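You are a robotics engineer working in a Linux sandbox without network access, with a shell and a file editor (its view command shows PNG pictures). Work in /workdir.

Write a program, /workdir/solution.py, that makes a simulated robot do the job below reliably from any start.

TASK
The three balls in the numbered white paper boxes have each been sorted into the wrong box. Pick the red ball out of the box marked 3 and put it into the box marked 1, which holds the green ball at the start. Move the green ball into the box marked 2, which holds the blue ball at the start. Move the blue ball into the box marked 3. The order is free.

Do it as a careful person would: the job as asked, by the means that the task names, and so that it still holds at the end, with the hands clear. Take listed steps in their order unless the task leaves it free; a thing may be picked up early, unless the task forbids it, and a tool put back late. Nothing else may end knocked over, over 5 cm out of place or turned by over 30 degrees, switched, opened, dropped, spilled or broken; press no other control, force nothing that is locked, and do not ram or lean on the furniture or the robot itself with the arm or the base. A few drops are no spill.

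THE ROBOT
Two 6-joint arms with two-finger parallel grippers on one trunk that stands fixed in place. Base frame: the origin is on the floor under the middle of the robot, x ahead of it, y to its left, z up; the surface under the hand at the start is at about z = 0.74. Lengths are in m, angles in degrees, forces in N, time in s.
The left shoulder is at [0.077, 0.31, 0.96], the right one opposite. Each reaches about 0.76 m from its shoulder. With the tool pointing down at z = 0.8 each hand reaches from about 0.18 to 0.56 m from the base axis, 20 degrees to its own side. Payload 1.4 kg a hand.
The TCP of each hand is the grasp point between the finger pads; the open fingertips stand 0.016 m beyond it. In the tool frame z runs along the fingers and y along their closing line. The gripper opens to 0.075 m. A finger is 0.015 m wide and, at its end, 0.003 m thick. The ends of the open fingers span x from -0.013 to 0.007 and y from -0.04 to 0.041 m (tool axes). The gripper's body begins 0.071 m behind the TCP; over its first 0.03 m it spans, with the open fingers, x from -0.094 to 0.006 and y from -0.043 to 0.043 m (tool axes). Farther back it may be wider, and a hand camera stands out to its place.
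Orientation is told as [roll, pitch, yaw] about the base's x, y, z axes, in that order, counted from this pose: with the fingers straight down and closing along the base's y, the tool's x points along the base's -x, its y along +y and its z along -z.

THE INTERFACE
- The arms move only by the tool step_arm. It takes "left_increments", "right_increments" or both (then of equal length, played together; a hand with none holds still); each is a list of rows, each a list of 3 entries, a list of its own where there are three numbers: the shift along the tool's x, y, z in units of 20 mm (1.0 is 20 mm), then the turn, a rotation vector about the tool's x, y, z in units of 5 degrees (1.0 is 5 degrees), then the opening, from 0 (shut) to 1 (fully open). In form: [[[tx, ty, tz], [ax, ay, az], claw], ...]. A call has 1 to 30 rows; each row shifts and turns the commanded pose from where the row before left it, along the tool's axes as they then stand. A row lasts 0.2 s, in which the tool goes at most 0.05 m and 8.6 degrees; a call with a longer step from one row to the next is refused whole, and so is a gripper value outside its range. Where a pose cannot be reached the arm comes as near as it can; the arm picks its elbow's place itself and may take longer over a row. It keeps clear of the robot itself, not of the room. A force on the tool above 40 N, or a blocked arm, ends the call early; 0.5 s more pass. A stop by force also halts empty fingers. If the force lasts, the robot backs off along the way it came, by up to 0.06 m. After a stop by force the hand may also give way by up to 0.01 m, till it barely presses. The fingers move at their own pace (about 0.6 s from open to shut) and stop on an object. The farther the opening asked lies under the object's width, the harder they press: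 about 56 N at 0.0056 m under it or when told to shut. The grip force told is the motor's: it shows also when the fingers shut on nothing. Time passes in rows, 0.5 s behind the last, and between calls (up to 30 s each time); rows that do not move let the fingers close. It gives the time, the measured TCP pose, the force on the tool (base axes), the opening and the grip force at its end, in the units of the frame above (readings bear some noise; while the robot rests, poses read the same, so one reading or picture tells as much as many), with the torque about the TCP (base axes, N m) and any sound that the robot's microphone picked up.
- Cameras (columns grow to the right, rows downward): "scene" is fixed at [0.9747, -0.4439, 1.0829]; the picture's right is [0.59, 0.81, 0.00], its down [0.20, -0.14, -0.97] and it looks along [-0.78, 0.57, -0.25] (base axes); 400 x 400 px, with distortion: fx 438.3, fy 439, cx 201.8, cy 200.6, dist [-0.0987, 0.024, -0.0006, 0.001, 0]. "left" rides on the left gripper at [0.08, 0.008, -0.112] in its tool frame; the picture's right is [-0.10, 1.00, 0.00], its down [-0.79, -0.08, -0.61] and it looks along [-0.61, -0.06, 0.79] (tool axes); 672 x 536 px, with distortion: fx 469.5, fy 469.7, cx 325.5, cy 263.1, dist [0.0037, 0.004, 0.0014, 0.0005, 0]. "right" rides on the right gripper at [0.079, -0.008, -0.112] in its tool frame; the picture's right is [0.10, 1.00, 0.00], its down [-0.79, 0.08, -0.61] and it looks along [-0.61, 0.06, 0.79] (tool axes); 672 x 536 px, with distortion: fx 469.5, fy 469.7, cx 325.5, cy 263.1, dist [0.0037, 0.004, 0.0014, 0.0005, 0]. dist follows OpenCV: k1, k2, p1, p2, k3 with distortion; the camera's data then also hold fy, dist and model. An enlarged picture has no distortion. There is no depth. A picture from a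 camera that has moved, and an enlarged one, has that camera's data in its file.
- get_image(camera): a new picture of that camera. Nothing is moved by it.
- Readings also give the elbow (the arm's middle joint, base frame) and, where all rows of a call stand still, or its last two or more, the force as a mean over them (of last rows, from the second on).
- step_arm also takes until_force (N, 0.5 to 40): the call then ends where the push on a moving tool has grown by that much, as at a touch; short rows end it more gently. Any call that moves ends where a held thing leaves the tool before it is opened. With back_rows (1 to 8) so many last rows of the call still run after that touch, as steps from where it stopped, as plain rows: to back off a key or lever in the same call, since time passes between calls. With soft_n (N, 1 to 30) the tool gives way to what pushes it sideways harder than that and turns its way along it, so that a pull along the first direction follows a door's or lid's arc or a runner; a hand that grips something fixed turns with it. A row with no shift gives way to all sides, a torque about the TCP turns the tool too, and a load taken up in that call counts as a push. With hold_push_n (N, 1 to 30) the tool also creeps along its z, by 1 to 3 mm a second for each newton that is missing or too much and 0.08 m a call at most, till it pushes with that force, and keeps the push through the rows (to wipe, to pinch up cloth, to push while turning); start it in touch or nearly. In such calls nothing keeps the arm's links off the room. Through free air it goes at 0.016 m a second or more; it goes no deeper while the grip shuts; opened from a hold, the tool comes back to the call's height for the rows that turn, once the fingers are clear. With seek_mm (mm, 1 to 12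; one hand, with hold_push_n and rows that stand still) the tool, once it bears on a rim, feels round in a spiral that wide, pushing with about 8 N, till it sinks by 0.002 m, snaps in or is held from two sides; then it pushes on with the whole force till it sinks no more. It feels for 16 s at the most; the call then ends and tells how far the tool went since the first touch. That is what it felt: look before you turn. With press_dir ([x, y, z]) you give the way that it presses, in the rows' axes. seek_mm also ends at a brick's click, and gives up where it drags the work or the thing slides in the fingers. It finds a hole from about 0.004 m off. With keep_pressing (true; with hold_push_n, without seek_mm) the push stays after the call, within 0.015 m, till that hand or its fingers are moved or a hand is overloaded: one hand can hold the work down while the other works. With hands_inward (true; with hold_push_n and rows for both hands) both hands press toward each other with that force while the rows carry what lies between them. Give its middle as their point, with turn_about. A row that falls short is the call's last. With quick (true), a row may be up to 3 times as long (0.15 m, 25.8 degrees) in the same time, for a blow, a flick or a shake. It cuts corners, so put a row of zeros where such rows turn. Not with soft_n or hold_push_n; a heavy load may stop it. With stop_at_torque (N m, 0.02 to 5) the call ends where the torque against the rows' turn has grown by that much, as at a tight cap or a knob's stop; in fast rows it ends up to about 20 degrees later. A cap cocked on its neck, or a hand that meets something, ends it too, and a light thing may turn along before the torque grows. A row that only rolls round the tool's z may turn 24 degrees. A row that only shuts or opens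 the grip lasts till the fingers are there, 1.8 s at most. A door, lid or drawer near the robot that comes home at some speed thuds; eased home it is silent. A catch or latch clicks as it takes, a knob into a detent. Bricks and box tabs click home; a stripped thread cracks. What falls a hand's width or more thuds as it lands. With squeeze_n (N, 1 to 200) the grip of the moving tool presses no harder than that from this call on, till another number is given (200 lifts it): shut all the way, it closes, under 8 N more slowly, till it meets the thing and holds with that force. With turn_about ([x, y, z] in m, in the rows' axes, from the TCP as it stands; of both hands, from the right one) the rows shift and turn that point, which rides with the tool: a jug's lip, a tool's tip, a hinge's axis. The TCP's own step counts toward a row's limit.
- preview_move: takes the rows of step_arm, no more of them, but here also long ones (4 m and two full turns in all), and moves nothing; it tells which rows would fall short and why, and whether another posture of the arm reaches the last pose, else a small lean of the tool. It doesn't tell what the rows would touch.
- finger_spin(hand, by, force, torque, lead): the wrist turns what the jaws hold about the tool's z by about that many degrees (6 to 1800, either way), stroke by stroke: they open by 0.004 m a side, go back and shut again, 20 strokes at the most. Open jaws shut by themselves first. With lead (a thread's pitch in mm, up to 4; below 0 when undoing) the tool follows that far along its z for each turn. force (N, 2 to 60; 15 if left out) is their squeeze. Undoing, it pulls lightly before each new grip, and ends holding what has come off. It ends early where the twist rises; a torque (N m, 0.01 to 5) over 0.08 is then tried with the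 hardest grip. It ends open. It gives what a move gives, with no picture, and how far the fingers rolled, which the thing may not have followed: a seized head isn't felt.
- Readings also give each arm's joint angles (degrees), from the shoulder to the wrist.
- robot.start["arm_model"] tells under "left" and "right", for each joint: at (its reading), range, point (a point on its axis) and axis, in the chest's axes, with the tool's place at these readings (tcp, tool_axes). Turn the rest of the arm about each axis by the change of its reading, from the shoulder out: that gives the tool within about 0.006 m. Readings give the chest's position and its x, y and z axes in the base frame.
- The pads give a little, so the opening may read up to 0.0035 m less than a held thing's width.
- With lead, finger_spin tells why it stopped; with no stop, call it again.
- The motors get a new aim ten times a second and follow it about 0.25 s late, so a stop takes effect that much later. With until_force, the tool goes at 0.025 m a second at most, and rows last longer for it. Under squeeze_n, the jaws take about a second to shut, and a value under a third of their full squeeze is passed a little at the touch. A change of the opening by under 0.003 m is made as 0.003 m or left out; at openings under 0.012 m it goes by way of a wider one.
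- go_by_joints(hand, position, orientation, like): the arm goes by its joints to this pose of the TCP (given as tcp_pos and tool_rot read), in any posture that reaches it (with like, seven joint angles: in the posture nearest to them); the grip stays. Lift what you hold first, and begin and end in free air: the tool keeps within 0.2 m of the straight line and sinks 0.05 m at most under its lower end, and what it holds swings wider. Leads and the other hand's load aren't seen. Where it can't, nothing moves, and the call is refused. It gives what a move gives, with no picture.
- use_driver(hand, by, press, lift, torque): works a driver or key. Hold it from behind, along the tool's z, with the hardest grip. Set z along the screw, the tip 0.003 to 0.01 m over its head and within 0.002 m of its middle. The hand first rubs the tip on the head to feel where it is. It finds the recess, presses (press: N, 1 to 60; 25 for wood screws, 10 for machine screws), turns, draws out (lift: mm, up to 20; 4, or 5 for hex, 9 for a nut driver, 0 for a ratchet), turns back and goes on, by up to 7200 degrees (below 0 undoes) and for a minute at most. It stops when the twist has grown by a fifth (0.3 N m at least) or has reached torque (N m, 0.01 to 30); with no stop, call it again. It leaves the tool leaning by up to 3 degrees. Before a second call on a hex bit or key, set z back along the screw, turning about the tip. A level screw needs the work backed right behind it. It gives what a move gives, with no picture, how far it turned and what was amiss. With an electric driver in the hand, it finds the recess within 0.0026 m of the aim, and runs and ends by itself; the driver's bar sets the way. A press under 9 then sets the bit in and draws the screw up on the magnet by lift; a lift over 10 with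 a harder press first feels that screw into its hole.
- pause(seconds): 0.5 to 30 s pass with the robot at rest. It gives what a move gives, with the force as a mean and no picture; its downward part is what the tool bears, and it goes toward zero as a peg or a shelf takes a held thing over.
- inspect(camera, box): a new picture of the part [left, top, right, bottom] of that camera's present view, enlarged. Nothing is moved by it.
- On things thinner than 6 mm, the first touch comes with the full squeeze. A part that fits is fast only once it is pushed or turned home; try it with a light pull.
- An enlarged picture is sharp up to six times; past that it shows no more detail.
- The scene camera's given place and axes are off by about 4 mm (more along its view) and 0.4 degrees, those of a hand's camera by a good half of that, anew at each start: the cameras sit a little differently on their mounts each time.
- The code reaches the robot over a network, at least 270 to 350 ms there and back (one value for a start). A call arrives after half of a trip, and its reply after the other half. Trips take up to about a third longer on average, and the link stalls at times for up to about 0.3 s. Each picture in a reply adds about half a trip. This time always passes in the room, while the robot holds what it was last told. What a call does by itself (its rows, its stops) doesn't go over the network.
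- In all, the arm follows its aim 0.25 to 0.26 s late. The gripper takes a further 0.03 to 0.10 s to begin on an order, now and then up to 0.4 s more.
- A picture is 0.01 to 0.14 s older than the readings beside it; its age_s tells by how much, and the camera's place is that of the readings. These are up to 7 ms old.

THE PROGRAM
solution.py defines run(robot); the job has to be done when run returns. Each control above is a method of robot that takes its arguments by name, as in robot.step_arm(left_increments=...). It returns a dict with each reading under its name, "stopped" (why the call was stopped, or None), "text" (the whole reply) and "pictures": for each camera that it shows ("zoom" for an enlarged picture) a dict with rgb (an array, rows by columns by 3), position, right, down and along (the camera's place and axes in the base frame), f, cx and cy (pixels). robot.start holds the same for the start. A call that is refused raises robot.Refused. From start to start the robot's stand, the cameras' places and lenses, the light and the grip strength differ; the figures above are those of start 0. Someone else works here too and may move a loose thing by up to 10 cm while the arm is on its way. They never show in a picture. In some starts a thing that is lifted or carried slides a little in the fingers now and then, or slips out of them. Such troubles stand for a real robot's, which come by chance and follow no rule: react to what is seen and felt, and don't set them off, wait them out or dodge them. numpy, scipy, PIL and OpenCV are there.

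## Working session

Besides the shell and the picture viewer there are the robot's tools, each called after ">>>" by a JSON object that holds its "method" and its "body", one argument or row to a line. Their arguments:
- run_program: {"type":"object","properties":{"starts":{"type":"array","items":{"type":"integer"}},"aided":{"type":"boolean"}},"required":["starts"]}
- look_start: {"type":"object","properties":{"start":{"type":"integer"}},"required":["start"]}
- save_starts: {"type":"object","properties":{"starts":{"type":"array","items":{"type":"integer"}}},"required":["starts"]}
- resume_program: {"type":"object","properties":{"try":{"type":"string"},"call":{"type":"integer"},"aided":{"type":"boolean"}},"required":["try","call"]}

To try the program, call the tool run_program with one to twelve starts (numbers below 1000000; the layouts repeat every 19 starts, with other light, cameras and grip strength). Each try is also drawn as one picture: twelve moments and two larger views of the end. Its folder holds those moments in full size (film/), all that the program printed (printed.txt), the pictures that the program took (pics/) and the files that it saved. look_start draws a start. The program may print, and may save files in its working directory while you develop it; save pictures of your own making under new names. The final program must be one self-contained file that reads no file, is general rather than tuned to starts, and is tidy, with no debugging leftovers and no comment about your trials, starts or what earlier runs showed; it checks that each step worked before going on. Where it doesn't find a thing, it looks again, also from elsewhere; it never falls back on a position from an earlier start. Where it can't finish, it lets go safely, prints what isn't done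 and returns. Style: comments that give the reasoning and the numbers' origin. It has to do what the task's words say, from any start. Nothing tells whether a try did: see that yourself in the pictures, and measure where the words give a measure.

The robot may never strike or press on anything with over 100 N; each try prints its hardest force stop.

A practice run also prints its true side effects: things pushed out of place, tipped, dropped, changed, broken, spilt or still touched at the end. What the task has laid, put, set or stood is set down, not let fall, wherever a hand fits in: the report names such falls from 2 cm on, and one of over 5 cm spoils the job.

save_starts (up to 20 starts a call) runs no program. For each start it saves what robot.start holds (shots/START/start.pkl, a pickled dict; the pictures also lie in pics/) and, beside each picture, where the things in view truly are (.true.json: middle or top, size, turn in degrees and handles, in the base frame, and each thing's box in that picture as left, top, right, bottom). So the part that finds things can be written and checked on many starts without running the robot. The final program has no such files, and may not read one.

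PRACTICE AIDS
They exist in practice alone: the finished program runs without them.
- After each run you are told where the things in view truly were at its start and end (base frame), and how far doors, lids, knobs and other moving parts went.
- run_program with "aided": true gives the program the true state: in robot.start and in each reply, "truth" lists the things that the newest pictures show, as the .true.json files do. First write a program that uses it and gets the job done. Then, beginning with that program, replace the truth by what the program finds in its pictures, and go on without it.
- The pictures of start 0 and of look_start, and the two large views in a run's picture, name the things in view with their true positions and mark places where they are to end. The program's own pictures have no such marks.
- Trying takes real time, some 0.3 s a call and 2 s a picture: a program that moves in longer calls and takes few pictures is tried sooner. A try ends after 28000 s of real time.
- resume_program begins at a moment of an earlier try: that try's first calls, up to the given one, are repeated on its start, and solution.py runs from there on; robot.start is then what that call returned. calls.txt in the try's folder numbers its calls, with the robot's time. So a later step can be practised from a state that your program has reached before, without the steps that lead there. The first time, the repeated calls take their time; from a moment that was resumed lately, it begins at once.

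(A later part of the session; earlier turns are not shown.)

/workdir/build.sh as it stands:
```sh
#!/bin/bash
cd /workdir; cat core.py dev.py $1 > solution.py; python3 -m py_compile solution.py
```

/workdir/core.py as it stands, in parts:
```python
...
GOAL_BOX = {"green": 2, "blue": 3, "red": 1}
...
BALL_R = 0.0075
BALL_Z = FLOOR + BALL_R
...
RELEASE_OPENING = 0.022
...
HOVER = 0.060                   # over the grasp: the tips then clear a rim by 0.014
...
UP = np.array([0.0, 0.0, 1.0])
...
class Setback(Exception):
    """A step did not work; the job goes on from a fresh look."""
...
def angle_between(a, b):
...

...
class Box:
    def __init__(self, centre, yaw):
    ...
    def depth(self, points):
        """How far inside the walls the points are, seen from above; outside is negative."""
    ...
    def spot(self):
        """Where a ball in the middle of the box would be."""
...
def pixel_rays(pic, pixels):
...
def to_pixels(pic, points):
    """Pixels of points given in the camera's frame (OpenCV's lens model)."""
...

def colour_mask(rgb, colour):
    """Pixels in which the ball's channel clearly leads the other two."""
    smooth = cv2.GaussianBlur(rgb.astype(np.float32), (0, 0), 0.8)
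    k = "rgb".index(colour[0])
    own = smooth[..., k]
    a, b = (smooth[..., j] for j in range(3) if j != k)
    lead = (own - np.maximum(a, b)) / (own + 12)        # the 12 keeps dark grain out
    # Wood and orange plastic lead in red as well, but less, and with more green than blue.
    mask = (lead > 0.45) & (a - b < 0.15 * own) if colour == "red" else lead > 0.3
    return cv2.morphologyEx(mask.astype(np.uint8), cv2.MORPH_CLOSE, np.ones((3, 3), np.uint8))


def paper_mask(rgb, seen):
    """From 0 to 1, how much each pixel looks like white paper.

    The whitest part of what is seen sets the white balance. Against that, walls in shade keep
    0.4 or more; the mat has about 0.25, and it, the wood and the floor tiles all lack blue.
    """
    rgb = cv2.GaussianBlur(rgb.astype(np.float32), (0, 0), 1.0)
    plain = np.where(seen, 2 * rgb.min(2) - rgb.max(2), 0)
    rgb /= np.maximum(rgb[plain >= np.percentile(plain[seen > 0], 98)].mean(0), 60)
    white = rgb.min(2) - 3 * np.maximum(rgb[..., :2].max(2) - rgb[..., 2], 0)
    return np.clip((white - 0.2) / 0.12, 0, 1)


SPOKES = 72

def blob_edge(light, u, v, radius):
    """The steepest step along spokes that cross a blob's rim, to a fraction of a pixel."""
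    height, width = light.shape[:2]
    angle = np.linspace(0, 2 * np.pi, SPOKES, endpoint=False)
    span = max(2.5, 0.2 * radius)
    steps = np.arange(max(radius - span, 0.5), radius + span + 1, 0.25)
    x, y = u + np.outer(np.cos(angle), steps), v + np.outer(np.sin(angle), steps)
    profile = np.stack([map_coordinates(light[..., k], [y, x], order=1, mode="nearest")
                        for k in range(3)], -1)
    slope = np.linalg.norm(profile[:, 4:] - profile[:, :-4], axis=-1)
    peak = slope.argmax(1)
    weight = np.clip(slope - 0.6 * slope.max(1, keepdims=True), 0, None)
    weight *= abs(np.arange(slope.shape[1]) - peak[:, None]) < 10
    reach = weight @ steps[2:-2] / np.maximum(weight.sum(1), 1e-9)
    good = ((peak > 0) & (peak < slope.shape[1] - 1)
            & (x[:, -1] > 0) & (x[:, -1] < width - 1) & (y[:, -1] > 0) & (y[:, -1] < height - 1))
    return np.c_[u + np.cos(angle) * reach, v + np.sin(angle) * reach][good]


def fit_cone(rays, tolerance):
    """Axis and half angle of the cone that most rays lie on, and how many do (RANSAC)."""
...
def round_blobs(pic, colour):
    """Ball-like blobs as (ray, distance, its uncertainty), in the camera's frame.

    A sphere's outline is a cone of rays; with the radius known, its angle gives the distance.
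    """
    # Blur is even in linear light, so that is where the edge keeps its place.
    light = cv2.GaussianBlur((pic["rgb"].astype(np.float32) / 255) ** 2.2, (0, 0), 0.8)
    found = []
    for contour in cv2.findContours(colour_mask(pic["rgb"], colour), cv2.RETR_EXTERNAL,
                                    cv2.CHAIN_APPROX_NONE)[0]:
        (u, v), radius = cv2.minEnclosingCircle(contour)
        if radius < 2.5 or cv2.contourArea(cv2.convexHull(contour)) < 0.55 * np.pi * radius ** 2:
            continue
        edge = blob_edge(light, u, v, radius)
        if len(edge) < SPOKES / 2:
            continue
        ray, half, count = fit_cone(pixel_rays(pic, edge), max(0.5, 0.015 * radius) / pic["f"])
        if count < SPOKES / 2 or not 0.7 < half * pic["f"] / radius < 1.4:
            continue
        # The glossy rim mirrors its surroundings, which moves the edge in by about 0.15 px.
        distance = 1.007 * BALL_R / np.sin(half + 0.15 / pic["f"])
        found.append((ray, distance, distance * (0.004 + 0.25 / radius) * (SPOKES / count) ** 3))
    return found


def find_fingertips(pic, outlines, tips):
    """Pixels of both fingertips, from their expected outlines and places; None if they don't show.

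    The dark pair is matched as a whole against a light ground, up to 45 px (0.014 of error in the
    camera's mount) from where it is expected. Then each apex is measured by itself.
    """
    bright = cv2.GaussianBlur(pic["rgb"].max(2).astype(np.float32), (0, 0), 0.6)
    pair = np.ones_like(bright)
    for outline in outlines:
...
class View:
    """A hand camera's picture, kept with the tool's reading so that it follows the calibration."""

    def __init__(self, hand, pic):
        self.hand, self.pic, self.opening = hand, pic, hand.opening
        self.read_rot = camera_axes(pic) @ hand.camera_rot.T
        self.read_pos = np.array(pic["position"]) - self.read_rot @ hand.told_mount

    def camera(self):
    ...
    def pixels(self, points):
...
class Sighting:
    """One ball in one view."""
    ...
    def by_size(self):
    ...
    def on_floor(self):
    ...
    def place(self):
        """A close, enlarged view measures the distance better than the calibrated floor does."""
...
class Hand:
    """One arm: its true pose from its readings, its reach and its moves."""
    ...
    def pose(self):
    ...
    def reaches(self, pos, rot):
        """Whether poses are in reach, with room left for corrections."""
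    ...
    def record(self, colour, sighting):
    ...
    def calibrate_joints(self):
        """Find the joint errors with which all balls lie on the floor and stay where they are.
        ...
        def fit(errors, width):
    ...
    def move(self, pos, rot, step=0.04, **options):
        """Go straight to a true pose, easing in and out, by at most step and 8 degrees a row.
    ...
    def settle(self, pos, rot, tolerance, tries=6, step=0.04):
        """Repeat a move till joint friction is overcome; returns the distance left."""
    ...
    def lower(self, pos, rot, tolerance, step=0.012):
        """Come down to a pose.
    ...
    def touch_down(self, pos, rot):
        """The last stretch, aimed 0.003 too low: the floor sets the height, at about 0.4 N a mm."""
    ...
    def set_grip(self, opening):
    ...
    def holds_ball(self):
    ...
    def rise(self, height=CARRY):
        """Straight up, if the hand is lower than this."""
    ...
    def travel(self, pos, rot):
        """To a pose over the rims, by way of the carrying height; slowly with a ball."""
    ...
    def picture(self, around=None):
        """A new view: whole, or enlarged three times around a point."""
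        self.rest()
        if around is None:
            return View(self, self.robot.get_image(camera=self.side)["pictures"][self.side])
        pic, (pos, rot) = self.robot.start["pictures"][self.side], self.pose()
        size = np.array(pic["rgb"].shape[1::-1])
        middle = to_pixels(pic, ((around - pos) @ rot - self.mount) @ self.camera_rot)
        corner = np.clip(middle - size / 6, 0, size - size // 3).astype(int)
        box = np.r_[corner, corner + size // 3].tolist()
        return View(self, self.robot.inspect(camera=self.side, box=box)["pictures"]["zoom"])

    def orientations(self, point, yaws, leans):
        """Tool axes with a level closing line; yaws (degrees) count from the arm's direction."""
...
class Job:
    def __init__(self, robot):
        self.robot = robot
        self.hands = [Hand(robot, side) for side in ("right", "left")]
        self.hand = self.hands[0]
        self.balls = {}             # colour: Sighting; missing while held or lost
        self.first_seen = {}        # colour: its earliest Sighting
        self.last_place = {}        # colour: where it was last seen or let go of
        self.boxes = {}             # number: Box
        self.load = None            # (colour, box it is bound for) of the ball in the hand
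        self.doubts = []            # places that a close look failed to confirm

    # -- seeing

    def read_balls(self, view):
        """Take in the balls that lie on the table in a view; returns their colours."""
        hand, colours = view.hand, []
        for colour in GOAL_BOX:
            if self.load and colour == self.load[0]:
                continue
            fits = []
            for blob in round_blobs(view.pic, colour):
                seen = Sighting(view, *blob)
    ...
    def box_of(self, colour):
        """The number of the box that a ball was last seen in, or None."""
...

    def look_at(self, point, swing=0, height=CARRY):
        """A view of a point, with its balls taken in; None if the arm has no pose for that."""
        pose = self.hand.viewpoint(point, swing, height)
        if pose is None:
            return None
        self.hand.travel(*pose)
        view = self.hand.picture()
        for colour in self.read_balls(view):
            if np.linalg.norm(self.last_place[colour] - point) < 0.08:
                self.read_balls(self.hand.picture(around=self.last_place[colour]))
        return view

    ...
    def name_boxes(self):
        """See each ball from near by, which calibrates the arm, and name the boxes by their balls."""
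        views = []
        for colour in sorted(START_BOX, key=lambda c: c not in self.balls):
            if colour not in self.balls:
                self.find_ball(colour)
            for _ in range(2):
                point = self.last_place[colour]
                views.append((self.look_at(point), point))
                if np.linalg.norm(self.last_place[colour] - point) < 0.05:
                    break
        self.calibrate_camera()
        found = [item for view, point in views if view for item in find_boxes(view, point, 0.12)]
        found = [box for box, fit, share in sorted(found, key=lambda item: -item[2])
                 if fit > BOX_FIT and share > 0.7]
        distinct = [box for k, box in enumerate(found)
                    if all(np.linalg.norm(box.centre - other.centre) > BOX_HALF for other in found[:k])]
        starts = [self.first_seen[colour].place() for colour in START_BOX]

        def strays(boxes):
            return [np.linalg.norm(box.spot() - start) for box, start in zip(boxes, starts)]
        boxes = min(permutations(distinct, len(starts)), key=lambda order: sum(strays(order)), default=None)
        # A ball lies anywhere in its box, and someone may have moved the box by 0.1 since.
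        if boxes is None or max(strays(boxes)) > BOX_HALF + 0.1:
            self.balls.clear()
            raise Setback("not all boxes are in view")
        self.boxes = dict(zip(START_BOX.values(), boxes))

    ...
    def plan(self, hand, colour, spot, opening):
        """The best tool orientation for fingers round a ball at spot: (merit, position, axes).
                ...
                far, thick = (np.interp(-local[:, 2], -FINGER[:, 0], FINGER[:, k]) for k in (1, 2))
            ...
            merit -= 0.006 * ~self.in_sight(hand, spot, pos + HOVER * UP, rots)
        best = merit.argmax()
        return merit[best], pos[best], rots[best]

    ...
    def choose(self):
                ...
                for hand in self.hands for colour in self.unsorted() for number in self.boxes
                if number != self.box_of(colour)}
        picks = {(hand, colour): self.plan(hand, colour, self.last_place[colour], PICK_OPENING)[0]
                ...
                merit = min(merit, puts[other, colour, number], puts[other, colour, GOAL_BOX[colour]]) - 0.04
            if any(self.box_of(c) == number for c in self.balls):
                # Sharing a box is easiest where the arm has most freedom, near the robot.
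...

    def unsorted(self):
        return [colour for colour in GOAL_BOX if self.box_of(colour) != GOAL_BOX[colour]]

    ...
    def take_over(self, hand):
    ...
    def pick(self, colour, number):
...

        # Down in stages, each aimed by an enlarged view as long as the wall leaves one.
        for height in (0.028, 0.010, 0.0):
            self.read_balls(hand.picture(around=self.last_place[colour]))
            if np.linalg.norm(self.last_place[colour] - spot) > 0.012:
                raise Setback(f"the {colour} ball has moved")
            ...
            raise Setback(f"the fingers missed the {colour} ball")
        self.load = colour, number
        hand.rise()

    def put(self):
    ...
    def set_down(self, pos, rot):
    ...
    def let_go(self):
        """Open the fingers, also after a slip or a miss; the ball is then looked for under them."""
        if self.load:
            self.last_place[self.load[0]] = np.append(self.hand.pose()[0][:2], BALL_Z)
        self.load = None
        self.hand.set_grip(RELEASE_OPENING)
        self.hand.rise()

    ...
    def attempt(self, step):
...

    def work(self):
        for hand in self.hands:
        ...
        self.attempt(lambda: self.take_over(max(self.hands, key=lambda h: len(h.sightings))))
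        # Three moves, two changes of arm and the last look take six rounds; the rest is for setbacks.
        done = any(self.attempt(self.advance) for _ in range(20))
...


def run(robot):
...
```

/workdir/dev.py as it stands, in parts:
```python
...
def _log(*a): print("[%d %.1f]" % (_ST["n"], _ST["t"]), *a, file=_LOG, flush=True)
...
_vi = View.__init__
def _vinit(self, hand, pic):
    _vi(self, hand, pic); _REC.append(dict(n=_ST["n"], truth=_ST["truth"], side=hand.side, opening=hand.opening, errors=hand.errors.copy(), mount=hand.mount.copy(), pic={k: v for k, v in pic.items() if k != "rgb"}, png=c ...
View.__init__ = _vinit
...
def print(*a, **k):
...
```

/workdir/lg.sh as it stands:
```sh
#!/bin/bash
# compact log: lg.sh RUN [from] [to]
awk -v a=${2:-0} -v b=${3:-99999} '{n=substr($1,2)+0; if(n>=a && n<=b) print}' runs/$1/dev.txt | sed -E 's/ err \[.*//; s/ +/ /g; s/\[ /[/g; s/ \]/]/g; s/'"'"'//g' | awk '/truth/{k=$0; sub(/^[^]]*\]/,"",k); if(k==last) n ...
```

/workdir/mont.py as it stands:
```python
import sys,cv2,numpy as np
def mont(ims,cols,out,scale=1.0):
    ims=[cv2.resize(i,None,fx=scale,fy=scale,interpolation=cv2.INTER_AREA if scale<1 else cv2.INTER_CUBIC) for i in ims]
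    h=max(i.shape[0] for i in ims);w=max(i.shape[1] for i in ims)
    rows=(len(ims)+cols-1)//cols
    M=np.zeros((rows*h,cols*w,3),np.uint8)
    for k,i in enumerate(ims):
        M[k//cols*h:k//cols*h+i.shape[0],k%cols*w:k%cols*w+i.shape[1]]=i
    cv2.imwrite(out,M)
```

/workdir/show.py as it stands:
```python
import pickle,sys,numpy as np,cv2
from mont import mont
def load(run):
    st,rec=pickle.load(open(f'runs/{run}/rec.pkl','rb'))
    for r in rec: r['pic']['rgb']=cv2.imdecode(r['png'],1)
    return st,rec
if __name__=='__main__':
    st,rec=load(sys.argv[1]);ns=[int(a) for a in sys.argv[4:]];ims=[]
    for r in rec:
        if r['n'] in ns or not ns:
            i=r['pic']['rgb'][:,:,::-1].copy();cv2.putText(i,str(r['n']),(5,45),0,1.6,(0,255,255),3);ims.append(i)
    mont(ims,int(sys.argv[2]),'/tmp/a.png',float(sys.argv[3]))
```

View /tmp/a.png

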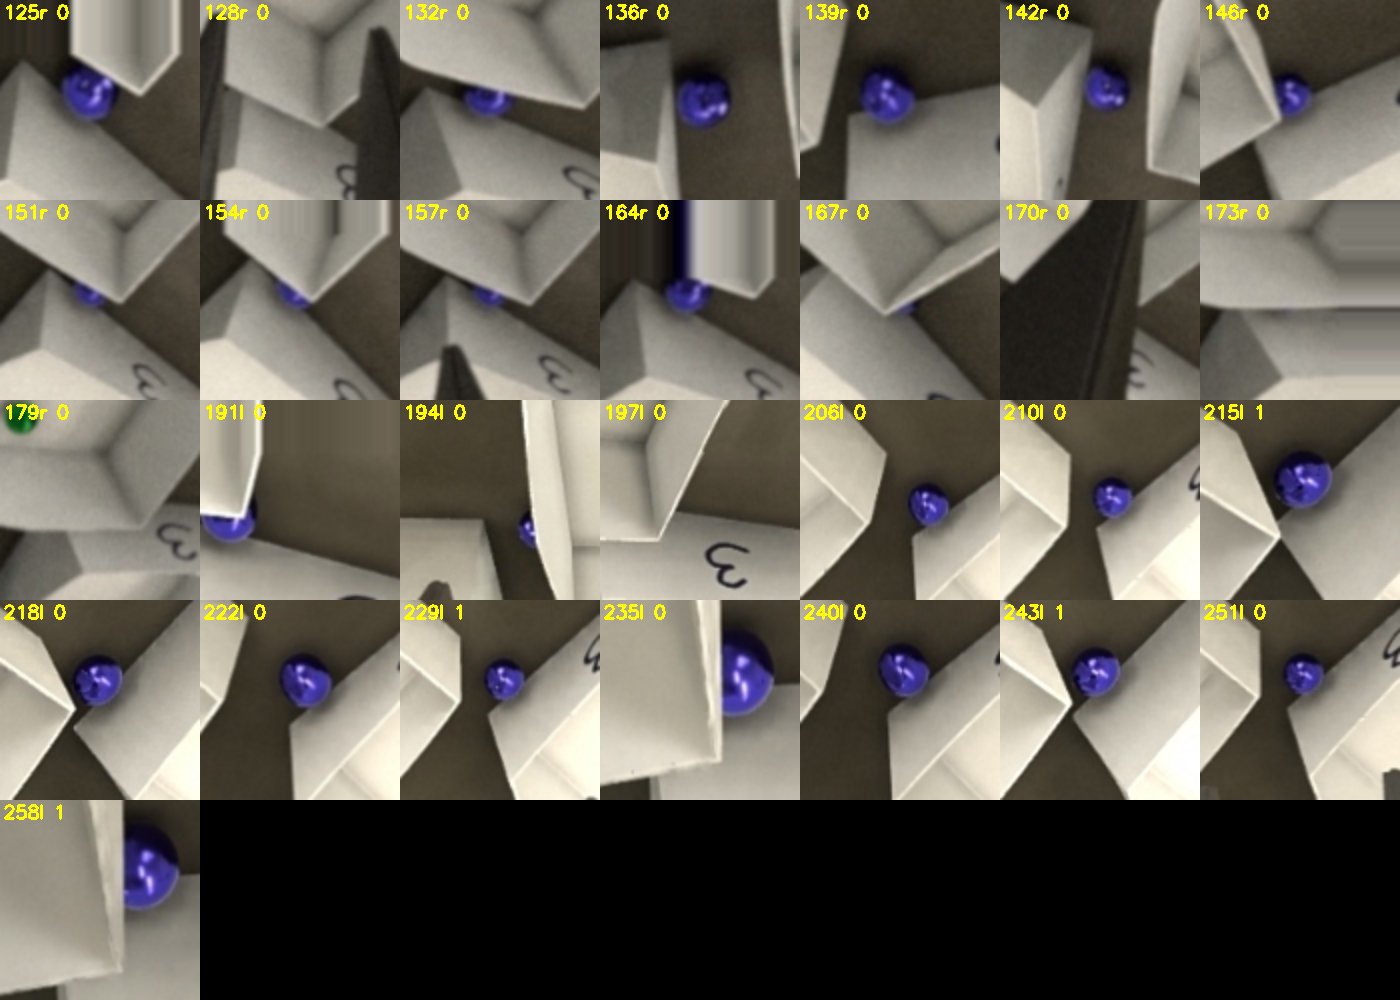

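```bash
cd /workdir && python3 - <<'EOF'
s=open('core.py').read()
def rep(a,b,n=1):
    global s
    assert s.count(a)==n,(s.count(a),a)
    s=s.replace(a,b)
def between(a,b,new):
    global s
    i=s.index(a); j=s.index(b,i); s=s[:i]+new+s[j:]
between('def colour_mask(','def paper_mask','''def colour_lead(rgb, colour):
    """By what share the ball's channel leads the other two, and the mask of a clear lead."""
    smooth = cv2.GaussianBlur(rgb.astype(np.float32), (0, 0), 0.8)
    k = "rgb".index(colour[0])
    own = smooth[..., k]
    a, b = (smooth[..., j] for j in range(3) if j != k)
    lead = (own - np.maximum(a, b)) / (own + 12)        # the 12 keeps dark grain out
    # Wood and orange plastic lead in red as well, but less, and with more green than blue.
    mask = (lead > 0.45) & (a - b < 0.15 * own) if colour == "red" else lead > 0.3
    return lead, cv2.morphologyEx(mask.astype(np.uint8), cv2.MORPH_CLOSE, np.ones((3, 3), np.uint8))


''')
rep('def blob_edge(light, u, v, radius):','def blob_edge(image, u, v, radius):')
rep('height, width = light.shape[:2]','height, width = image.shape[:2]')
rep('''    profile = np.stack([map_coordinates(light[..., k], [y, x], order=1, mode="nearest")
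                        for k in range(3)], -1)''','''    profile = np.stack([map_coordinates(channel, [y, x], order=1, mode="nearest")
                        for channel in cv2.split(image)], -1)''')
between('''    # Blur is even in linear light''','def find_fingertips','''    light = cv2.GaussianBlur((pic["rgb"].astype(np.float32) / 255) ** 2.2, (0, 0), 0.8)
    lead, mask = colour_lead(pic["rgb"], colour)
    # Blur is even in linear light, so on white paper the edge keeps its place there, but for
    # 0.15 px of mirrored ground on the glossy rim. On a dark ground only the colour shows an
    # edge, and less sharply. Each way: image, px to add, px of scatter, least relative error.
    ways = (light, 0.15, 0.5, 0.004), (np.clip(lead, -0.1, 0.6), 0.0, 0.8, 0.03)
    found = []
    for contour in cv2.findContours(mask, cv2.RETR_EXTERNAL, cv2.CHAIN_APPROX_NONE)[0]:
        (u, v), radius = cv2.minEnclosingCircle(contour)
        if radius < 2.5 or cv2.contourArea(cv2.convexHull(contour)) < 0.55 * np.pi * radius ** 2:
            continue
        for image, inset, scatter, error in ways:
            edge = blob_edge(image, u, v, radius)
            if len(edge) < SPOKES / 2:
                continue
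            ray, half, count = fit_cone(pixel_rays(pic, edge), scatter * max(1, radius / 33) / pic["f"])
            if count >= SPOKES / 2 and 0.7 < half * pic["f"] / radius < 1.4:
                distance = 1.007 * BALL_R / np.sin(half + inset / pic["f"])
                found.append((ray, distance, distance * (error + 0.25 / radius) * (SPOKES / count) ** 3))
                break
    return found


''')
open('core.py','w').write(s)
EOF
cat > x3.py <<'EOF'

# ---- the first two balls are set down somewhere on the table instead
_N = {"n": 0}
_put = Job.put
def _stray_put(self):
    if _N["n"] >= 2: return _put(self)
    _N["n"] += 1
    hand, colour = self.hand, self.load[0]
    rng = np.random.default_rng(int(self.robot.start["pictures"]["right"]["rgb"][::50, ::50].sum()) + _N["n"])
    mid = self.boxes[2].centre
    for _ in range(300):
        t = np.append(mid + [rng.uniform(-0.08, 0.27), rng.uniform(-0.25, 0.25)], BALL_Z)
        if t[0] - mid[0] > 0.2 and abs(t[1] - mid[1]) > 0.12: continue
        if t[0] - mid[0] > 0.15 and t[1] - mid[1] < -0.15: continue
        if t[0] < 0.28 or max(b.depth(t) for b in self.boxes.values()) > -0.02: continue
        m, pos, rot = self.plan(hand, colour, t, RELEASE_OPENING)
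        if m > 0.004: break
    _log("STRAY", colour, t * 1e3)
    old = self.last_place[colour]
    hand.travel(pos + HOVER * UP, rot); self.set_down(pos, rot)
    self.last_place[colour] = old
Job.put = _stray_put
_uns = Job.unsorted
def _u(self):
    u = _uns(self)
    return [c for c in u if self.box_of(c)] if _N["n"] < 2 else u
Job.unsorted = _u
EOF
./build.sh x3.py
cat > an18.py <<'EOF'
# ball detector on recorded views: misses and false finds
import sys,numpy as np,cv2,pickle
from show import load
import core
from mont import mont
from multiprocessing import Pool
def work(run):
    st,rec=load(run); out=[]
    class R: start=st
    for k,r in enumerate(rec):
        if r['n']==0: continue
        late=[q for q in rec if q['side']==r['side'] and q['n']>=max(r['n']+1,30)] or [r]
        h=core.Hand(R,r['side']);h.errors=late[0]['errors'];h.mount=late[0]['mount'];h.opening=r['opening'];v=core.View(h,r['pic'])
        tb=[np.array(t['centre']) for t in r['truth'] if t['name']=='ball' and t['centre'][2]<0.76]
        bx=[np.array(t['centre']) for t in r['truth'] if t['name']=='paper box']
        o=v.camera()[0]; hit=set()
        def crop(u,rad,txt):
            p=cv2.getRectSubPix(r['pic']['rgb'][:,:,::-1].copy(),(int(rad*6),)*2,tuple(map(float,u))); p=cv2.resize(p,(100,100)); cv2.putText(p,txt,(1,10),0,0.35,(0,255,255),1); return p
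        for col in core.GOAL_BOX:
            for b in core.round_blobs(r['pic'],col):
                s=core.Sighting(v,*b); p=s.on_floor(); mis=np.linalg.norm(s.by_size()-p)
                ok=mis<0.15*s.distance+min(s.spread,0.05*s.distance)
                j=[j for j,t in enumerate(tb) if np.linalg.norm(p-t)<0.03]
                u=core.to_pixels(r['pic'],b[0]); rad=core.BALL_R/b[1]*r['pic']['f']
                if j:
                    inside=any(abs(tb[j[0]]-c)[:2].max()<0.056 for c in bx)
                    out.append(('hit',inside,col,rad,b[1]/np.linalg.norm(p-o),b[2]/b[1],ok))
                    if ok: hit|=set(j)
                elif ok and abs(r['opening']-0.014)>0.002: out.append(('false',crop(u,rad,'%s %d'%(run[4:].replace('start',''),r['n'])),col,p))
        for j,t in enumerate(tb):
            if j not in hit and not any(abs(t-c)[:2].max()<0.056 for c in bx):
                u=v.pixels(t); rad=core.BALL_R/np.linalg.norm(t-o)*r['pic']['f']
                if rad<u[0]<672-rad and rad<u[1]<536-rad: out.append(('miss',crop(u,rad*1.3,'%s %d'%(run[4:].replace('start',''),r['n']))))
    return out
if __name__=='__main__':
    np.set_printoptions(precision=3,suppress=True,linewidth=200)
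    with Pool(2) as p: A=sum(p.map(work,sys.argv[1:]),[])
    H=[a for a in A if a[0]=='hit']
    for inside in (True,False):
      for col in core.GOAL_BOX:
        for lo,hi in ((0,15),(15,45),(45,999)):
            for rough in (False,True):
                a=np.array([x[4:] for x in H if x[1]==inside and x[2]==col and lo<=x[3]<hi and (x[5]>0.05)==rough],float)
                if len(a): print('in ' if inside else 'out',col,lo,'rough' if rough else 'fine ',len(a),'ratio %.3f sd %.3f spread %.3f ok %.2f'%(np.median(a[:,0]),a[:,0].std(),np.median(a[:,1]),a[:,2].mean()))
    F=[a for a in A if a[0]=='false']; M=[a for a in A if a[0]=='miss']
    print(len(F),'false',len(M),'miss',[(f[2][0],(f[3][:2]*1e3).round().tolist()) for f in F][:30])
    mont([f[1] for f in F][:28]+[np.zeros((100,100,3),np.uint8)]+[m[1] for m in M][:83],14,'/tmp/a.png',1.0)
EOF
OMP_NUM_THREADS=1 python3 an18.py 011_start6
```

```text
in  green 0 fine  16 ratio 0.996 sd 0.010 spread 0.041 ok 1.00
in  green 0 rough 12 ratio 0.988 sd 0.011 spread 0.066 ok 1.00
in  green 15 fine  22 ratio 1.003 sd 0.005 spread 0.014 ok 1.00
in  green 45 fine  6 ratio 0.996 sd 0.004 spread 0.017 ok 1.00
in  blue 0 fine  6 ratio 0.998 sd 0.007 spread 0.026 ok 1.00
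in  blue 15 fine  8 ratio 0.994 sd 0.004 spread 0.015 ok 1.00
in  blue 45 fine  3 ratio 0.982 sd 0.002 spread 0.011 ok 1.00
in  red 0 fine  12 ratio 0.998 sd 0.005 spread 0.035 ok 1.00
in  red 0 rough 15 ratio 0.995 sd 0.010 spread 0.065 ok 1.00
in  red 15 fine  8 ratio 0.994 sd 0.004 spread 0.015 ok 1.00
in  red 45 fine  1 ratio 0.987 sd 0.000 spread 0.009 ok 1.00
out blue 0 rough 16 ratio 1.024 sd 0.061 spread 0.088 ok 1.00
out blue 15 rough 9 ratio 1.003 sd 0.011 spread 0.069 ok 1.00
out blue 45 fine  3 ratio 0.992 sd 0.003 spread 0.044 ok 1.00
2 false 13 miss [('r', [1010.0, -648.0]), ('b', [759.0, -288.0])]
```

>>> {"method": "run_program", "body": {
  "starts": [8,9,10,11,12,13],
  "aided": true
}}

```text
start 8: the program ran to its end; ended at 350 s after 208 calls; force stops 0; side effects: none; picture: runs/012_start8/film.png
truly, at the start (base frame, m): ball middle [0.52, 0.06, 0.749], turned -90.0 degrees; paper box middle [0.522, -0.116, 0.763], turned -90.0 degrees; ball middle [0.52, -0.12, 0.749], turned -90.0 degrees; paper box middle [0.382, -0.035, 0.764], turned -90.0 degrees; ball middle [0.38, -0.03, 0.749], turned -90.0 degrees; paper box middle [0.523, 0.055, 0.764], turned -90.0 degrees; pen button middle [0.604, 0.147, 0.745], slid to -0.0 (shut 0.0, open 0.006); ballpoint pen middle [0.659, 0.163, 0.745], turned 108.0 degrees; plastic bag middle [0.634, -0.374, 0.886]; insulating tape roll middle [0.663, -0.202, 0.749], turned -90.0 degrees
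truly, at the end (base frame, m): ball middle [0.534, -0.128, 0.749], turned -99.0 degrees; paper box middle [0.522, -0.116, 0.763], turned -90.0 degrees; ball middle [0.381, -0.035, 0.749], turned -127.0 degrees; paper box middle [0.383, -0.035, 0.764], turned -90.0 degrees; ball middle [0.521, 0.06, 0.749], turned -31.0 degrees; paper box middle [0.523, 0.055, 0.764], turned -90.0 degrees; plastic bag middle [0.634, -0.374, 0.886]
truly, parts that move: pen button slides from 0 (shut) to 6 (open) mm: -0 at the start, -0 to -0 on the way, -0 at the end; shift key slides from 0 (shut) to 3 (open) mm: -0 at the start, -0 to -0 on the way, -0 at the end; caps lock key slides from 0 (shut) to 3 (open) mm: -0 at the start, -0 to -0 on the way, -0 at the end; tab key slides from 0 (shut) to 3 (open) mm: -0 at the start, -0 to -0 on the way, -0 at the end; control key slides from 0 (shut) to 3 (open) mm: -0 at the start, -0 to -0 on the way, -0 at the end; function key slides from 0 (shut) to 3 (open) mm: -0 at the start, -0 to -0 on the way, -0 at the end; letter z key slides from 0 (shut) to 3 (open) mm: -0 at the start, -0 to -0 on the way, -0 at the end
Setback: something is in the way of the left hand
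Done: each ball was seen in its box.

start 9: the program ran to its end; ended at 370 s after 238 calls; force stops 0; side effects: none; picture: runs/012_start9/film.png
truly, at the start (base frame, m): ball middle [0.57, 0.06, 0.749], turned -90.0 degrees; paper box middle [0.572, -0.116, 0.763], turned -90.0 degrees; ball middle [0.57, -0.12, 0.749], turned -90.0 degrees; paper box middle [0.432, -0.035, 0.764], turned -90.0 degrees; ball middle [0.43, -0.03, 0.749], turned -90.0 degrees; paper box middle [0.573, 0.055, 0.764], turned -90.0 degrees; pen button middle [0.654, 0.147, 0.745], slid to -0.0 (shut 0.0, open 0.006)
truly, at the end (base frame, m): ball middle [0.573, -0.114, 0.749], turned -104.0 degrees; paper box middle [0.573, -0.116, 0.763], turned -90.0 degrees; ball middle [0.43, -0.032, 0.749], turned -69.0 degrees; paper box middle [0.432, -0.035, 0.764], turned -90.0 degrees; ball middle [0.585, 0.072, 0.749], turned -70.0 degrees; paper box middle [0.573, 0.056, 0.764], turned -90.0 degrees; plastic bag middle [0.684, -0.374, 0.886]
truly, parts that move: pen button slides from 0 (shut) to 6 (open) mm: -0 at the start, -0 to -0 on the way, -0 at the end; control key slides from 0 (shut) to 3 (open) mm: -0 at the start, -0 to -0 on the way, -0 at the end
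Done: each ball was seen in its box.

start 10: the program ran to its end; ended at 353 s after 225 calls; force stops 0; side effects: none; picture: runs/012_start10/film.png
truly, at the start (base frame, m): paper box middle [0.522, -0.166, 0.763], turned -90.0 degrees; ball middle [0.52, -0.17, 0.749], turned -90.0 degrees; paper box middle [0.382, -0.085, 0.764], turned -90.0 degrees; ball middle [0.38, -0.08, 0.749], turned -90.0 degrees; paper box middle [0.523, 0.005, 0.764], turned -90.0 degrees
truly, at the end (base frame, m): ball middle [0.524, -0.167, 0.749], turned -68.0 degrees; paper box middle [0.522, -0.166, 0.763], turned -90.0 degrees; ball middle [0.384, -0.084, 0.749], turned -74.0 degrees; paper box middle [0.382, -0.085, 0.764], turned -90.0 degrees; ball middle [0.522, 0.01, 0.749], turned -94.0 degrees; paper box middle [0.524, 0.004, 0.764], turned -90.0 degrees; plastic bag middle [0.634, -0.424, 0.886]
truly, parts that move: pen button slides from 0 (shut) to 6 (open) mm: -0 at the start, -0 to -0 on the way, -0 at the end; control key slides from 0 (shut) to 3 (open) mm: -0 at the start, -0 to -0 on the way, -0 at the end; shift key slides from 0 (shut) to 3 (open) mm: -0 at the start, -0 to -0 on the way, -0 at the end; function key slides from 0 (shut) to 3 (open) mm: -0 at the start, -0 to -0 on the way, -0 at the end
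Done: each ball was seen in its box.

start 11: the program ran to its end; ended at 356 s after 224 calls; force stops 0; side effects: none; picture: runs/012_start11/film.png
truly, at the start (base frame, m): ball middle [0.47, 0.06, 0.749], turned -90.0 degrees; paper box middle [0.472, -0.116, 0.763], turned -90.0 degrees; ball middle [0.47, -0.12, 0.749], turned -90.0 degrees; paper box middle [0.332, -0.035, 0.764], turned -90.0 degrees; ball middle [0.33, -0.03, 0.749], turned -90.0 degrees; paper box middle [0.473, 0.055, 0.764], turned -90.0 degrees; large gear wheel middle [0.572, -0.335, 0.825], turned -90.0 degrees; plastic bag middle [0.584, -0.374, 0.886]; insulating tape roll middle [0.613, -0.202, 0.749], turned -90.0 degrees; whiteboard marker middle [0.642, -0.271, 0.749], turned -76.0 degrees
truly, at the end (base frame, m): ball middle [0.47, -0.116, 0.749], turned -105.0 degrees; paper box middle [0.472, -0.117, 0.763], turned -90.0 degrees; ball middle [0.328, -0.032, 0.749], turned -47.0 degrees; paper box middle [0.332, -0.035, 0.764], turned -90.0 degrees; ball middle [0.468, 0.058, 0.749], turned -65.0 degrees; paper box middle [0.473, 0.055, 0.764], turned -90.0 degrees; plastic bag middle [0.584, -0.374, 0.886]; large gear wheel middle [0.572, -0.335, 0.825], turned -90.0 degrees; five-hole strut middle [0.595, -0.509, 0.826], turned 7.0 degrees; five-hole strut middle [0.596, -0.525, 0.826], turned 10.0 degrees; insulating tape roll middle [0.613, -0.202, 0.749], turned -90.0 degrees; whiteboard marker middle [0.642, -0.271, 0.749], turned -76.0 degrees; sorting tray middle [0.677, -0.478, 0.84], turned -86.0 degrees; parts tub middle [0.677, -0.478, 0.805], turned -86.0 degrees
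truly, parts that move: pen button slides from 0 (shut) to 6 (open) mm: -0 at the start, -0 to -0 on the way, -0 at the end; control key slides from 0 (shut) to 3 (open) mm: -0 at the start, -0 to -0 on the way, -0 at the end
Done: each ball was seen in its box.

start 12: the program ran to its end; ended at 429 s after 255 calls; force stops 0; side effects: none; picture: runs/012_start12/film.png
truly, at the start (base frame, m): ball middle [0.52, 0.06, 0.749], turned -90.0 degrees; paper box middle [0.522, -0.116, 0.763], turned -90.0 degrees; ball middle [0.52, -0.12, 0.749], turned -90.0 degrees; paper box middle [0.382, -0.035, 0.764], turned -90.0 degrees; ball middle [0.38, -0.03, 0.749], turned -90.0 degrees; paper box middle [0.523, 0.055, 0.764], turned -90.0 degrees
truly, at the end (base frame, m): ball middle [0.521, -0.12, 0.749], turned -49.0 degrees; paper box middle [0.522, -0.117, 0.763], turned -90.0 degrees; ball middle [0.383, -0.03, 0.749], turned -72.0 degrees; paper box middle [0.381, -0.034, 0.764], turned -90.0 degrees; ball middle [0.523, 0.057, 0.749], turned -91.0 degrees; paper box middle [0.524, 0.054, 0.764], turned -90.0 degrees; plastic bag middle [0.634, -0.374, 0.886]
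truly, parts that move: escape key slides from 0 (shut) to 3 (open) mm: -0 at the start, -0 to -0 on the way, -0 at the end; control key slides from 0 (shut) to 3 (open) mm: -0 at the start, -0 to -0 on the way, -0 at the end; function key slides from 0 (shut) to 3 (open) mm: -0 at the start, -0 to -0 on the way, -0 at the end; shift key slides from 0 (shut) to 3 (open) mm: -0 at the start, -0 to -0 on the way, -0 at the end; pen button slides from 0 (shut) to 6 (open) mm: -0 at the start, -0 to -0 on the way, -0 at the end; caps lock key slides from 0 (shut) to 3 (open) mm: -0 at the start, -0 to -0 on the way, -0 at the end; tab key slides from 0 (shut) to 3 (open) mm: -0 at the start, -0 to -0 on the way, -0 at the end
Done: each ball was seen in its box.

start 13: the program ran to its end; ended at 361 s after 230 calls; force stops 0; side effects: none; picture: runs/012_start13/film.png
truly, at the start (base frame, m): ball middle [0.57, 0.06, 0.749], turned -90.0 degrees; paper box middle [0.572, -0.116, 0.763], turned -90.0 degrees; ball middle [0.57, -0.12, 0.749], turned -90.0 degrees; paper box middle [0.432, -0.035, 0.764], turned -90.0 degrees; ball middle [0.43, -0.03, 0.749], turned -90.0 degrees; paper box middle [0.573, 0.055, 0.764], turned -90.0 degrees
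truly, at the end (base frame, m): ball middle [0.571, -0.121, 0.749], turned -99.0 degrees; paper box middle [0.572, -0.116, 0.763], turned -90.0 degrees; ball middle [0.424, -0.036, 0.749], turned -67.0 degrees; paper box middle [0.432, -0.036, 0.764], turned -90.0 degrees; ball middle [0.582, 0.071, 0.749], turned -78.0 degrees; paper box middle [0.573, 0.055, 0.764], turned -90.0 degrees; plastic bag middle [0.684, -0.374, 0.886]
truly, parts that move: pen button slides from 0 (shut) to 6 (open) mm: -0 at the start, -0 to -0 on the way, -0 at the end; control key slides from 0 (shut) to 3 (open) mm: -0 at the start, -0 to -0 on the way, -0 at the end; shift key slides from 0 (shut) to 3 (open) mm: -0 at the start, -0 to -0 on the way, -0 at the end
Done: each ball was seen in its box.
```

```bash
cd /workdir && OMP_NUM_THREADS=1 python3 an18.py $(ls runs | grep ^012); grep -h STRAY runs/012*/dev.txt; ./lg.sh 012_start8 | grep -B12 "in the way" | cut -c1-170
```

```text
in  green 0 fine  12 ratio 0.997 sd 0.008 spread 0.039 ok 1.00
in  green 0 rough 12 ratio 0.993 sd 0.013 spread 0.058 ok 1.00
in  green 15 fine  18 ratio 1.009 sd 0.006 spread 0.018 ok 1.00
in  green 45 fine  17 ratio 0.995 sd 0.005 spread 0.014 ok 1.00
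in  blue 0 fine  48 ratio 1.005 sd 0.009 spread 0.030 ok 1.00
in  blue 0 rough 38 ratio 1.003 sd 0.012 spread 0.075 ok 1.00
in  blue 15 fine  46 ratio 0.996 sd 0.006 spread 0.017 ok 1.00
in  blue 45 fine  18 ratio 0.986 sd 0.005 spread 0.010 ok 1.00
in  red 0 fine  71 ratio 1.000 sd 0.008 spread 0.034 ok 1.00
in  red 0 rough 23 ratio 0.999 sd 0.097 spread 0.057 ok 0.96
in  red 15 fine  42 ratio 1.005 sd 0.005 spread 0.017 ok 1.00
in  red 45 fine  11 ratio 0.994 sd 0.004 spread 0.010 ok 1.00
out green 0 rough 50 ratio 1.022 sd 0.036 spread 0.062 ok 1.00
out green 15 fine  11 ratio 0.985 sd 0.029 spread 0.037 ok 1.00
out green 15 rough 26 ratio 1.009 sd 0.023 spread 0.077 ok 1.00
out green 45 fine  14 ratio 0.994 sd 0.005 spread 0.018 ok 1.00
out green 45 rough 2 ratio 1.026 sd 0.006 spread 0.205 ok 1.00
out red 0 fine  1 ratio 1.005 sd 0.000 spread 0.047 ok 1.00
out red 0 rough 11 ratio 1.018 sd 0.018 spread 0.057 ok 1.00
out red 15 fine  9 ratio 1.023 sd 0.012 spread 0.039 ok 1.00
out red 15 rough 4 ratio 1.001 sd 0.017 spread 0.086 ok 1.00
out red 45 fine  15 ratio 0.994 sd 0.008 spread 0.022 ok 1.00
2 false 6 miss [('b', [735.0, -265.0]), ('r', [945.0, -575.0])]
[31 48.2] STRAY green [ 402.8 -169.2  749.5]
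[70 113.7] STRAY red [ 486.3 -275.4  749.5]
[30 50.3] STRAY green [ 375.7 -147.   749.5]
[71 114.5] STRAY red [ 399.3 -237.   749.5]
[31 51.4] STRAY green [ 433.6 -232.6  749.5]
[77 130.9] STRAY red [446.4 150.9 749.5]
[32 51.3] STRAY green [ 452.6 -110.5  749.5]
[74 118.0] STRAY red [463.8 105.1 749.5]
[32 56.0] STRAY green [361.7  73.  749.5]
[81 142.8] STRAY red [ 438.3 -189.   749.5]
[32 49.8] STRAY green [ 562.4 -203.   749.5]
[73 116.8] STRAY red [ 513.2 -235.4  749.5]
[75 132.7] move l [510.9 53. 769.] [-0. -10. -18.6] miss [2. 0. 3.] F [-1.4, 0.2, 1.7] w 25.9
[77 134.3] balls r[513.1 51.7 749.6][513.2 51.7]~1.6
[78 137.2] move l [510.3 52.7 756.1] [-0. -10. -18.6] miss [1.1 0.5 3.3] F [-2.5, 1.7, 2.6] w 25.9
[79 139.1] grip 0.0 w 13.9 f 16.8 pos [512. 52.1 759.6] F [3.4, -2.0, 3.4]
[80 141.4] move l [512. 52.1 844.] [-0.2 -10.2 -18.1] miss [-6.5 3.5 -21.2] F [-1.3, 0.7, -2.4] w 13.9
[81 142.8] move l [512. 52.1 844.] [-0.2 -10.2 -18.1] miss [-0.1 1. -0.8] F [7.8, -4.2, -1.7] w 13.9
[81 142.8] STRAY red [438.3 -189. 749.5]
[82 147.9] move l [432.1 -188.7 844.] [0. -44. -2.3] miss [4.7 -0.2 15.1] F [-7.0, 15.2, -1.0] w 13.9
[83 149.1] move l [432.1 -188.7 844.] [0. -44. -2.3] miss [4.9 -0.6 15.5] F [-3.4, 8.2, -0.9] w 13.9
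[84 150.2] move l [432.1 -188.7 818.4] [0. -44. -2.3] miss [4.8 -0.7 41.1] F [-3.5, 6.7, -0.5] w 13.9
[85 151.3] move l [432.1 -188.7 818.4] [0. -44. -2.3] miss [5.1 -1. 40.9] F [-1.8, 5.9, 0.7] w 13.9
[86 152.4] move l [432.1 -188.7 818.4] [0. -44. -2.3] miss [5. -1.1 40.9] F [-2.3, 4.8, 0.5] w 13.9
[86 152.4] PRINT Setback: something is in the way of the left hand
```

View /tmp/a.png

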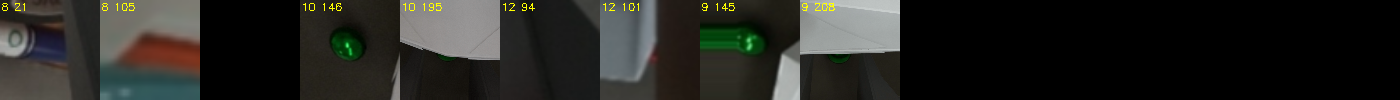

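```bash
cd /workdir && python3 - <<'EOF'
s=open('core.py').read()
def rep(a,b,n=1):
    global s
    assert s.count(a)==n,(s.count(a),a)
    s=s.replace(a,b)
def between(a,b,new):
    global s
    i=s.index(a); j=s.index(b,i); s=s[:i]+new+s[j:]

rep('''        self.hand, self.pic, self.opening = hand, pic, hand.opening
''','''        self.hand, self.pic, self.opening, self.enlarged = hand, pic, hand.opening, enlarged
''')
rep('''    def __init__(self, hand, pic):''','''    def __init__(self, hand, pic, enlarged=False):''')
rep('''["pictures"]["zoom"])''','''["pictures"]["zoom"], True)''')
rep('''        self.doubts = []            # places that a close look failed to confirm
''','''        self.fallen = set()         # colours that slipped out, and so have not been set down
        self.doubts = []            # places that a close look failed to confirm
        self.failures = []          # (hand, position, axes) of descents that did not work
''')
between('''    def read_balls(self, view):''','''    def look_at(self''','''    def best_sighting(self, view, colour):
        """The blob that is most like the ball, or None."""
        fits = []
        for blob in round_blobs(view.pic, colour):
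            seen = Sighting(view, *blob)
            # Of the right size for its place on the table: 15 % allows for the tool's error
            # before calibration.
            misfit = np.linalg.norm(seen.by_size() - seen.on_floor())
            if misfit < 0.15 * seen.distance + min(seen.spread, 0.05 * seen.distance):
                away = np.linalg.norm(seen.on_floor() - self.last_place.get(colour, seen.on_floor()))
                fits.append((misfit + seen.spread + 0.2 * away, seen))
        return min(fits, key=lambda fit: fit[0])[1] if fits else None

    def read_balls(self, view):
        """Take in the balls that lie on the table in the newest view; returns their colours."""
        hand, colours = view.hand, []
        for colour in GOAL_BOX:
            held = self.load and colour == self.load[0]
            seen, known = None if held else self.best_sighting(view, colour), self.balls.get(colour)
            if seen is None:
                continue
            elsewhere = known is None or np.linalg.norm(seen.place() - known.place()) > 0.04
            if elsewhere and self.box_of(colour):
                continue                                # a look-alike: the ball lies in a box
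            if elsewhere and not view.enlarged and not self.box_at(seen.place()):
                # At a few pixels a pen's cap can pass for a ball; enlarged it can't.
                seen = self.best_sighting(hand.picture(around=seen.place()), colour)
                if seen is None:
                    continue
            if elsewhere or seen.distance < 1.2 * known.distance:
                self.balls[colour] = seen
            self.first_seen.setdefault(colour, seen)
            hand.record(colour, seen)
            colours.append(colour)
        if colours:
            hand.calibrate_joints()
        self.last_place.update({colour: seen.place() for colour, seen in self.balls.items()})
        return colours

    def box_at(self, point):
        return next((number for number, box in self.boxes.items() if box.depth(point) > 0), None)

    def box_of(self, colour):
        """The number of the box that a ball was last seen in, or None."""
        return self.box_at(self.last_place[colour]) if colour in self.balls else None

''')
rep('''            if np.linalg.norm(self.last_place[colour] - point) < 0.08:
                self.read_balls''','''            if np.linalg.norm(self.last_place[colour] - point) < 0.08 and self.balls[colour].view is view:
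                self.read_balls''')
rep('''            self.balls.clear()
            raise Setback("not all boxes are in view")''','''            self.balls.clear()
            self.first_seen.clear()
            raise Setback("not all boxes are in view")''')
rep('''        best = merit.argmax()
''','''        for arm, at, axes in self.failures:
            if arm is hand and np.linalg.norm(at - spot) < 0.025:
                # Try another way in, and after some failures the other arm.
                merit -= 0.003 + 0.008 * (angle_between(rots, axes) < np.radians(20))
        best = merit.argmax()
''')
rep('''                if number != self.box_of(colour)}''','''                if number != self.box_of(colour) or number == GOAL_BOX[colour]}''')
rep('''            if any(self.box_of(c) == number for c in self.balls):''','''            if any(self.box_of(c) == number for c in self.balls if c != colour):''')
rep('''        return [colour for colour in GOAL_BOX if self.box_of(colour) != GOAL_BOX[colour]]''',
'''        return [colour for colour, number in GOAL_BOX.items()
                if self.box_of(colour) != number or colour in self.fallen]''')
rep('''        # Down in stages, each aimed by an enlarged view as long as the wall leaves one.
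''','''        # Down in stages, each aimed by an enlarged view as long as the wall leaves one.
        self.fallen.discard(colour)
        self.failures.append((hand, pos, rot))          # until it has worked
''')
rep('''        self.load = colour, number
        hand.rise()
''','''        self.failures.pop()
        self.load = colour, number
        hand.rise()
''')
rep('''        hand = self.hand
        hand.lower(pos + 0.030 * UP, rot, 0.004)
        hand.lower(pos + 0.010 * UP, rot, 0.003)
        hand.touch_down(pos, rot)
''','''        hand = self.hand
        self.failures.append((hand, pos, rot))          # until it has worked
        hand.lower(pos + 0.030 * UP, rot, 0.004)
        hand.lower(pos + 0.010 * UP, rot, 0.003)
        hand.touch_down(pos, rot)
        self.failures.pop()
''')
rep('''        if self.load:
            self.last_place[self.load[0]] = np.append(self.hand.pose()[0][:2], BALL_Z)
''','''        if self.load:
            self.last_place[self.load[0]] = np.append(self.hand.pose()[0][:2], BALL_Z)
            if not self.hand.holds_ball():
                self.fallen.add(self.load[0])
''')
between('''    def work(self):''','''        # Three moves''','''    def begin(self):
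        """See what both hands have in view, and give the job to the arm that is nearer to it."""
        for hand in self.hands:
            self.read_balls(View(hand, self.robot.start["pictures"][hand.side]))
        self.take_over(min(self.hands, key=lambda hand: sum(
            np.linalg.norm(place - hand.base) ** 2 for place in self.last_place.values())))

    def work(self):
        self.attempt(self.begin)
''')
open('core.py','w').write(s)
d=open('dev.py').read()
d=d.replace("def _vinit(self, hand, pic):\n    _vi(self, hand, pic);","def _vinit(self, hand, pic, *a):\n    _vi(self, hand, pic, *a);")
open('dev.py','w').write(d)
EOF
grep -n "def travel" -A12 core.py | head -5
cat > x4.py <<'EOF'

# ---- drag a box with the fingers before one of the picks, without telling the job
_D = {"n": 0}
_pick = Job.pick
def _drag_pick(self, colour, number):
    rng = np.random.default_rng(int(self.robot.start["pictures"]["right"]["rgb"][::50, ::50].sum()) + 5)
    when = rng.integers(3); _D["n"] += 1
    if _D["n"] == when + 1:
        hand = self.hand; n = [number, self.box_of(colour)][rng.integers(2)]; box = self.boxes[n]
        for _ in range(500):
            a, d = rng.uniform(0, 2 * np.pi), rng.uniform(0.05, 0.10); u = np.array([np.cos(a), np.sin(a), 0]); end = box.spot() + d * u
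            if end[0] < 0.29 or end[0] > 0.6 or end[1] < -0.2 + 0.3 * max(0, end[0] - 0.45): continue
            if any(abs(box.centre + f * d * u[:2] - o.centre).max() < 0.128 for k, o in self.boxes.items() if k != n for f in (0.5, 1)): continue
            reach = 0.05 / max(abs(u[0]), abs(u[1]))
            rots, yaw, lean = hand.orientations(box.spot(), np.arange(-90, 91, 10), np.arange(0, 31, 5))
            p0 = box.spot() + 0.022 * UP; p1 = p0 + (d + reach - 0.025) * u
            ok = hand.reaches(p0 + 0 * rots[:, 0], rots) & hand.reaches(p1 + 0 * rots[:, 0], rots)
            if ok.any(): break
        rot = rots[np.where(ok, lean + abs(yaw) / 3, 999).argmin()]
        _log("DRAG", n, "for", colour, number, d * u * 1e3)
        p0 = p0 + 0.012 * UP + 0.01 * u; p1 = p1 + 0.012 * UP
        hand.grip = 0.004; hand.travel(p0 + 0.05 * UP, rot); hand.settle(p0, rot, 0.004, 3, 0.012); hand.settle(p1, rot, 0.01, 2, 0.008); hand.move(p1 - 0.02 * u, rot, 0.01); hand.rise()
        hand.set_grip(RELEASE_OPENING)
    return _pick(self, colour, number)
Job.pick = _drag_pick
EOF
./build.sh x4.py
```

```text
590:    def travel(self, pos, rot):
591-        """To a pose over the rims, by way of the carrying height; slowly with a ball."""
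592-        self.rise()
593-        step = 0.02 if self.holds_ball() else 0.04
594-        if pos[2] >= CARRY:
```

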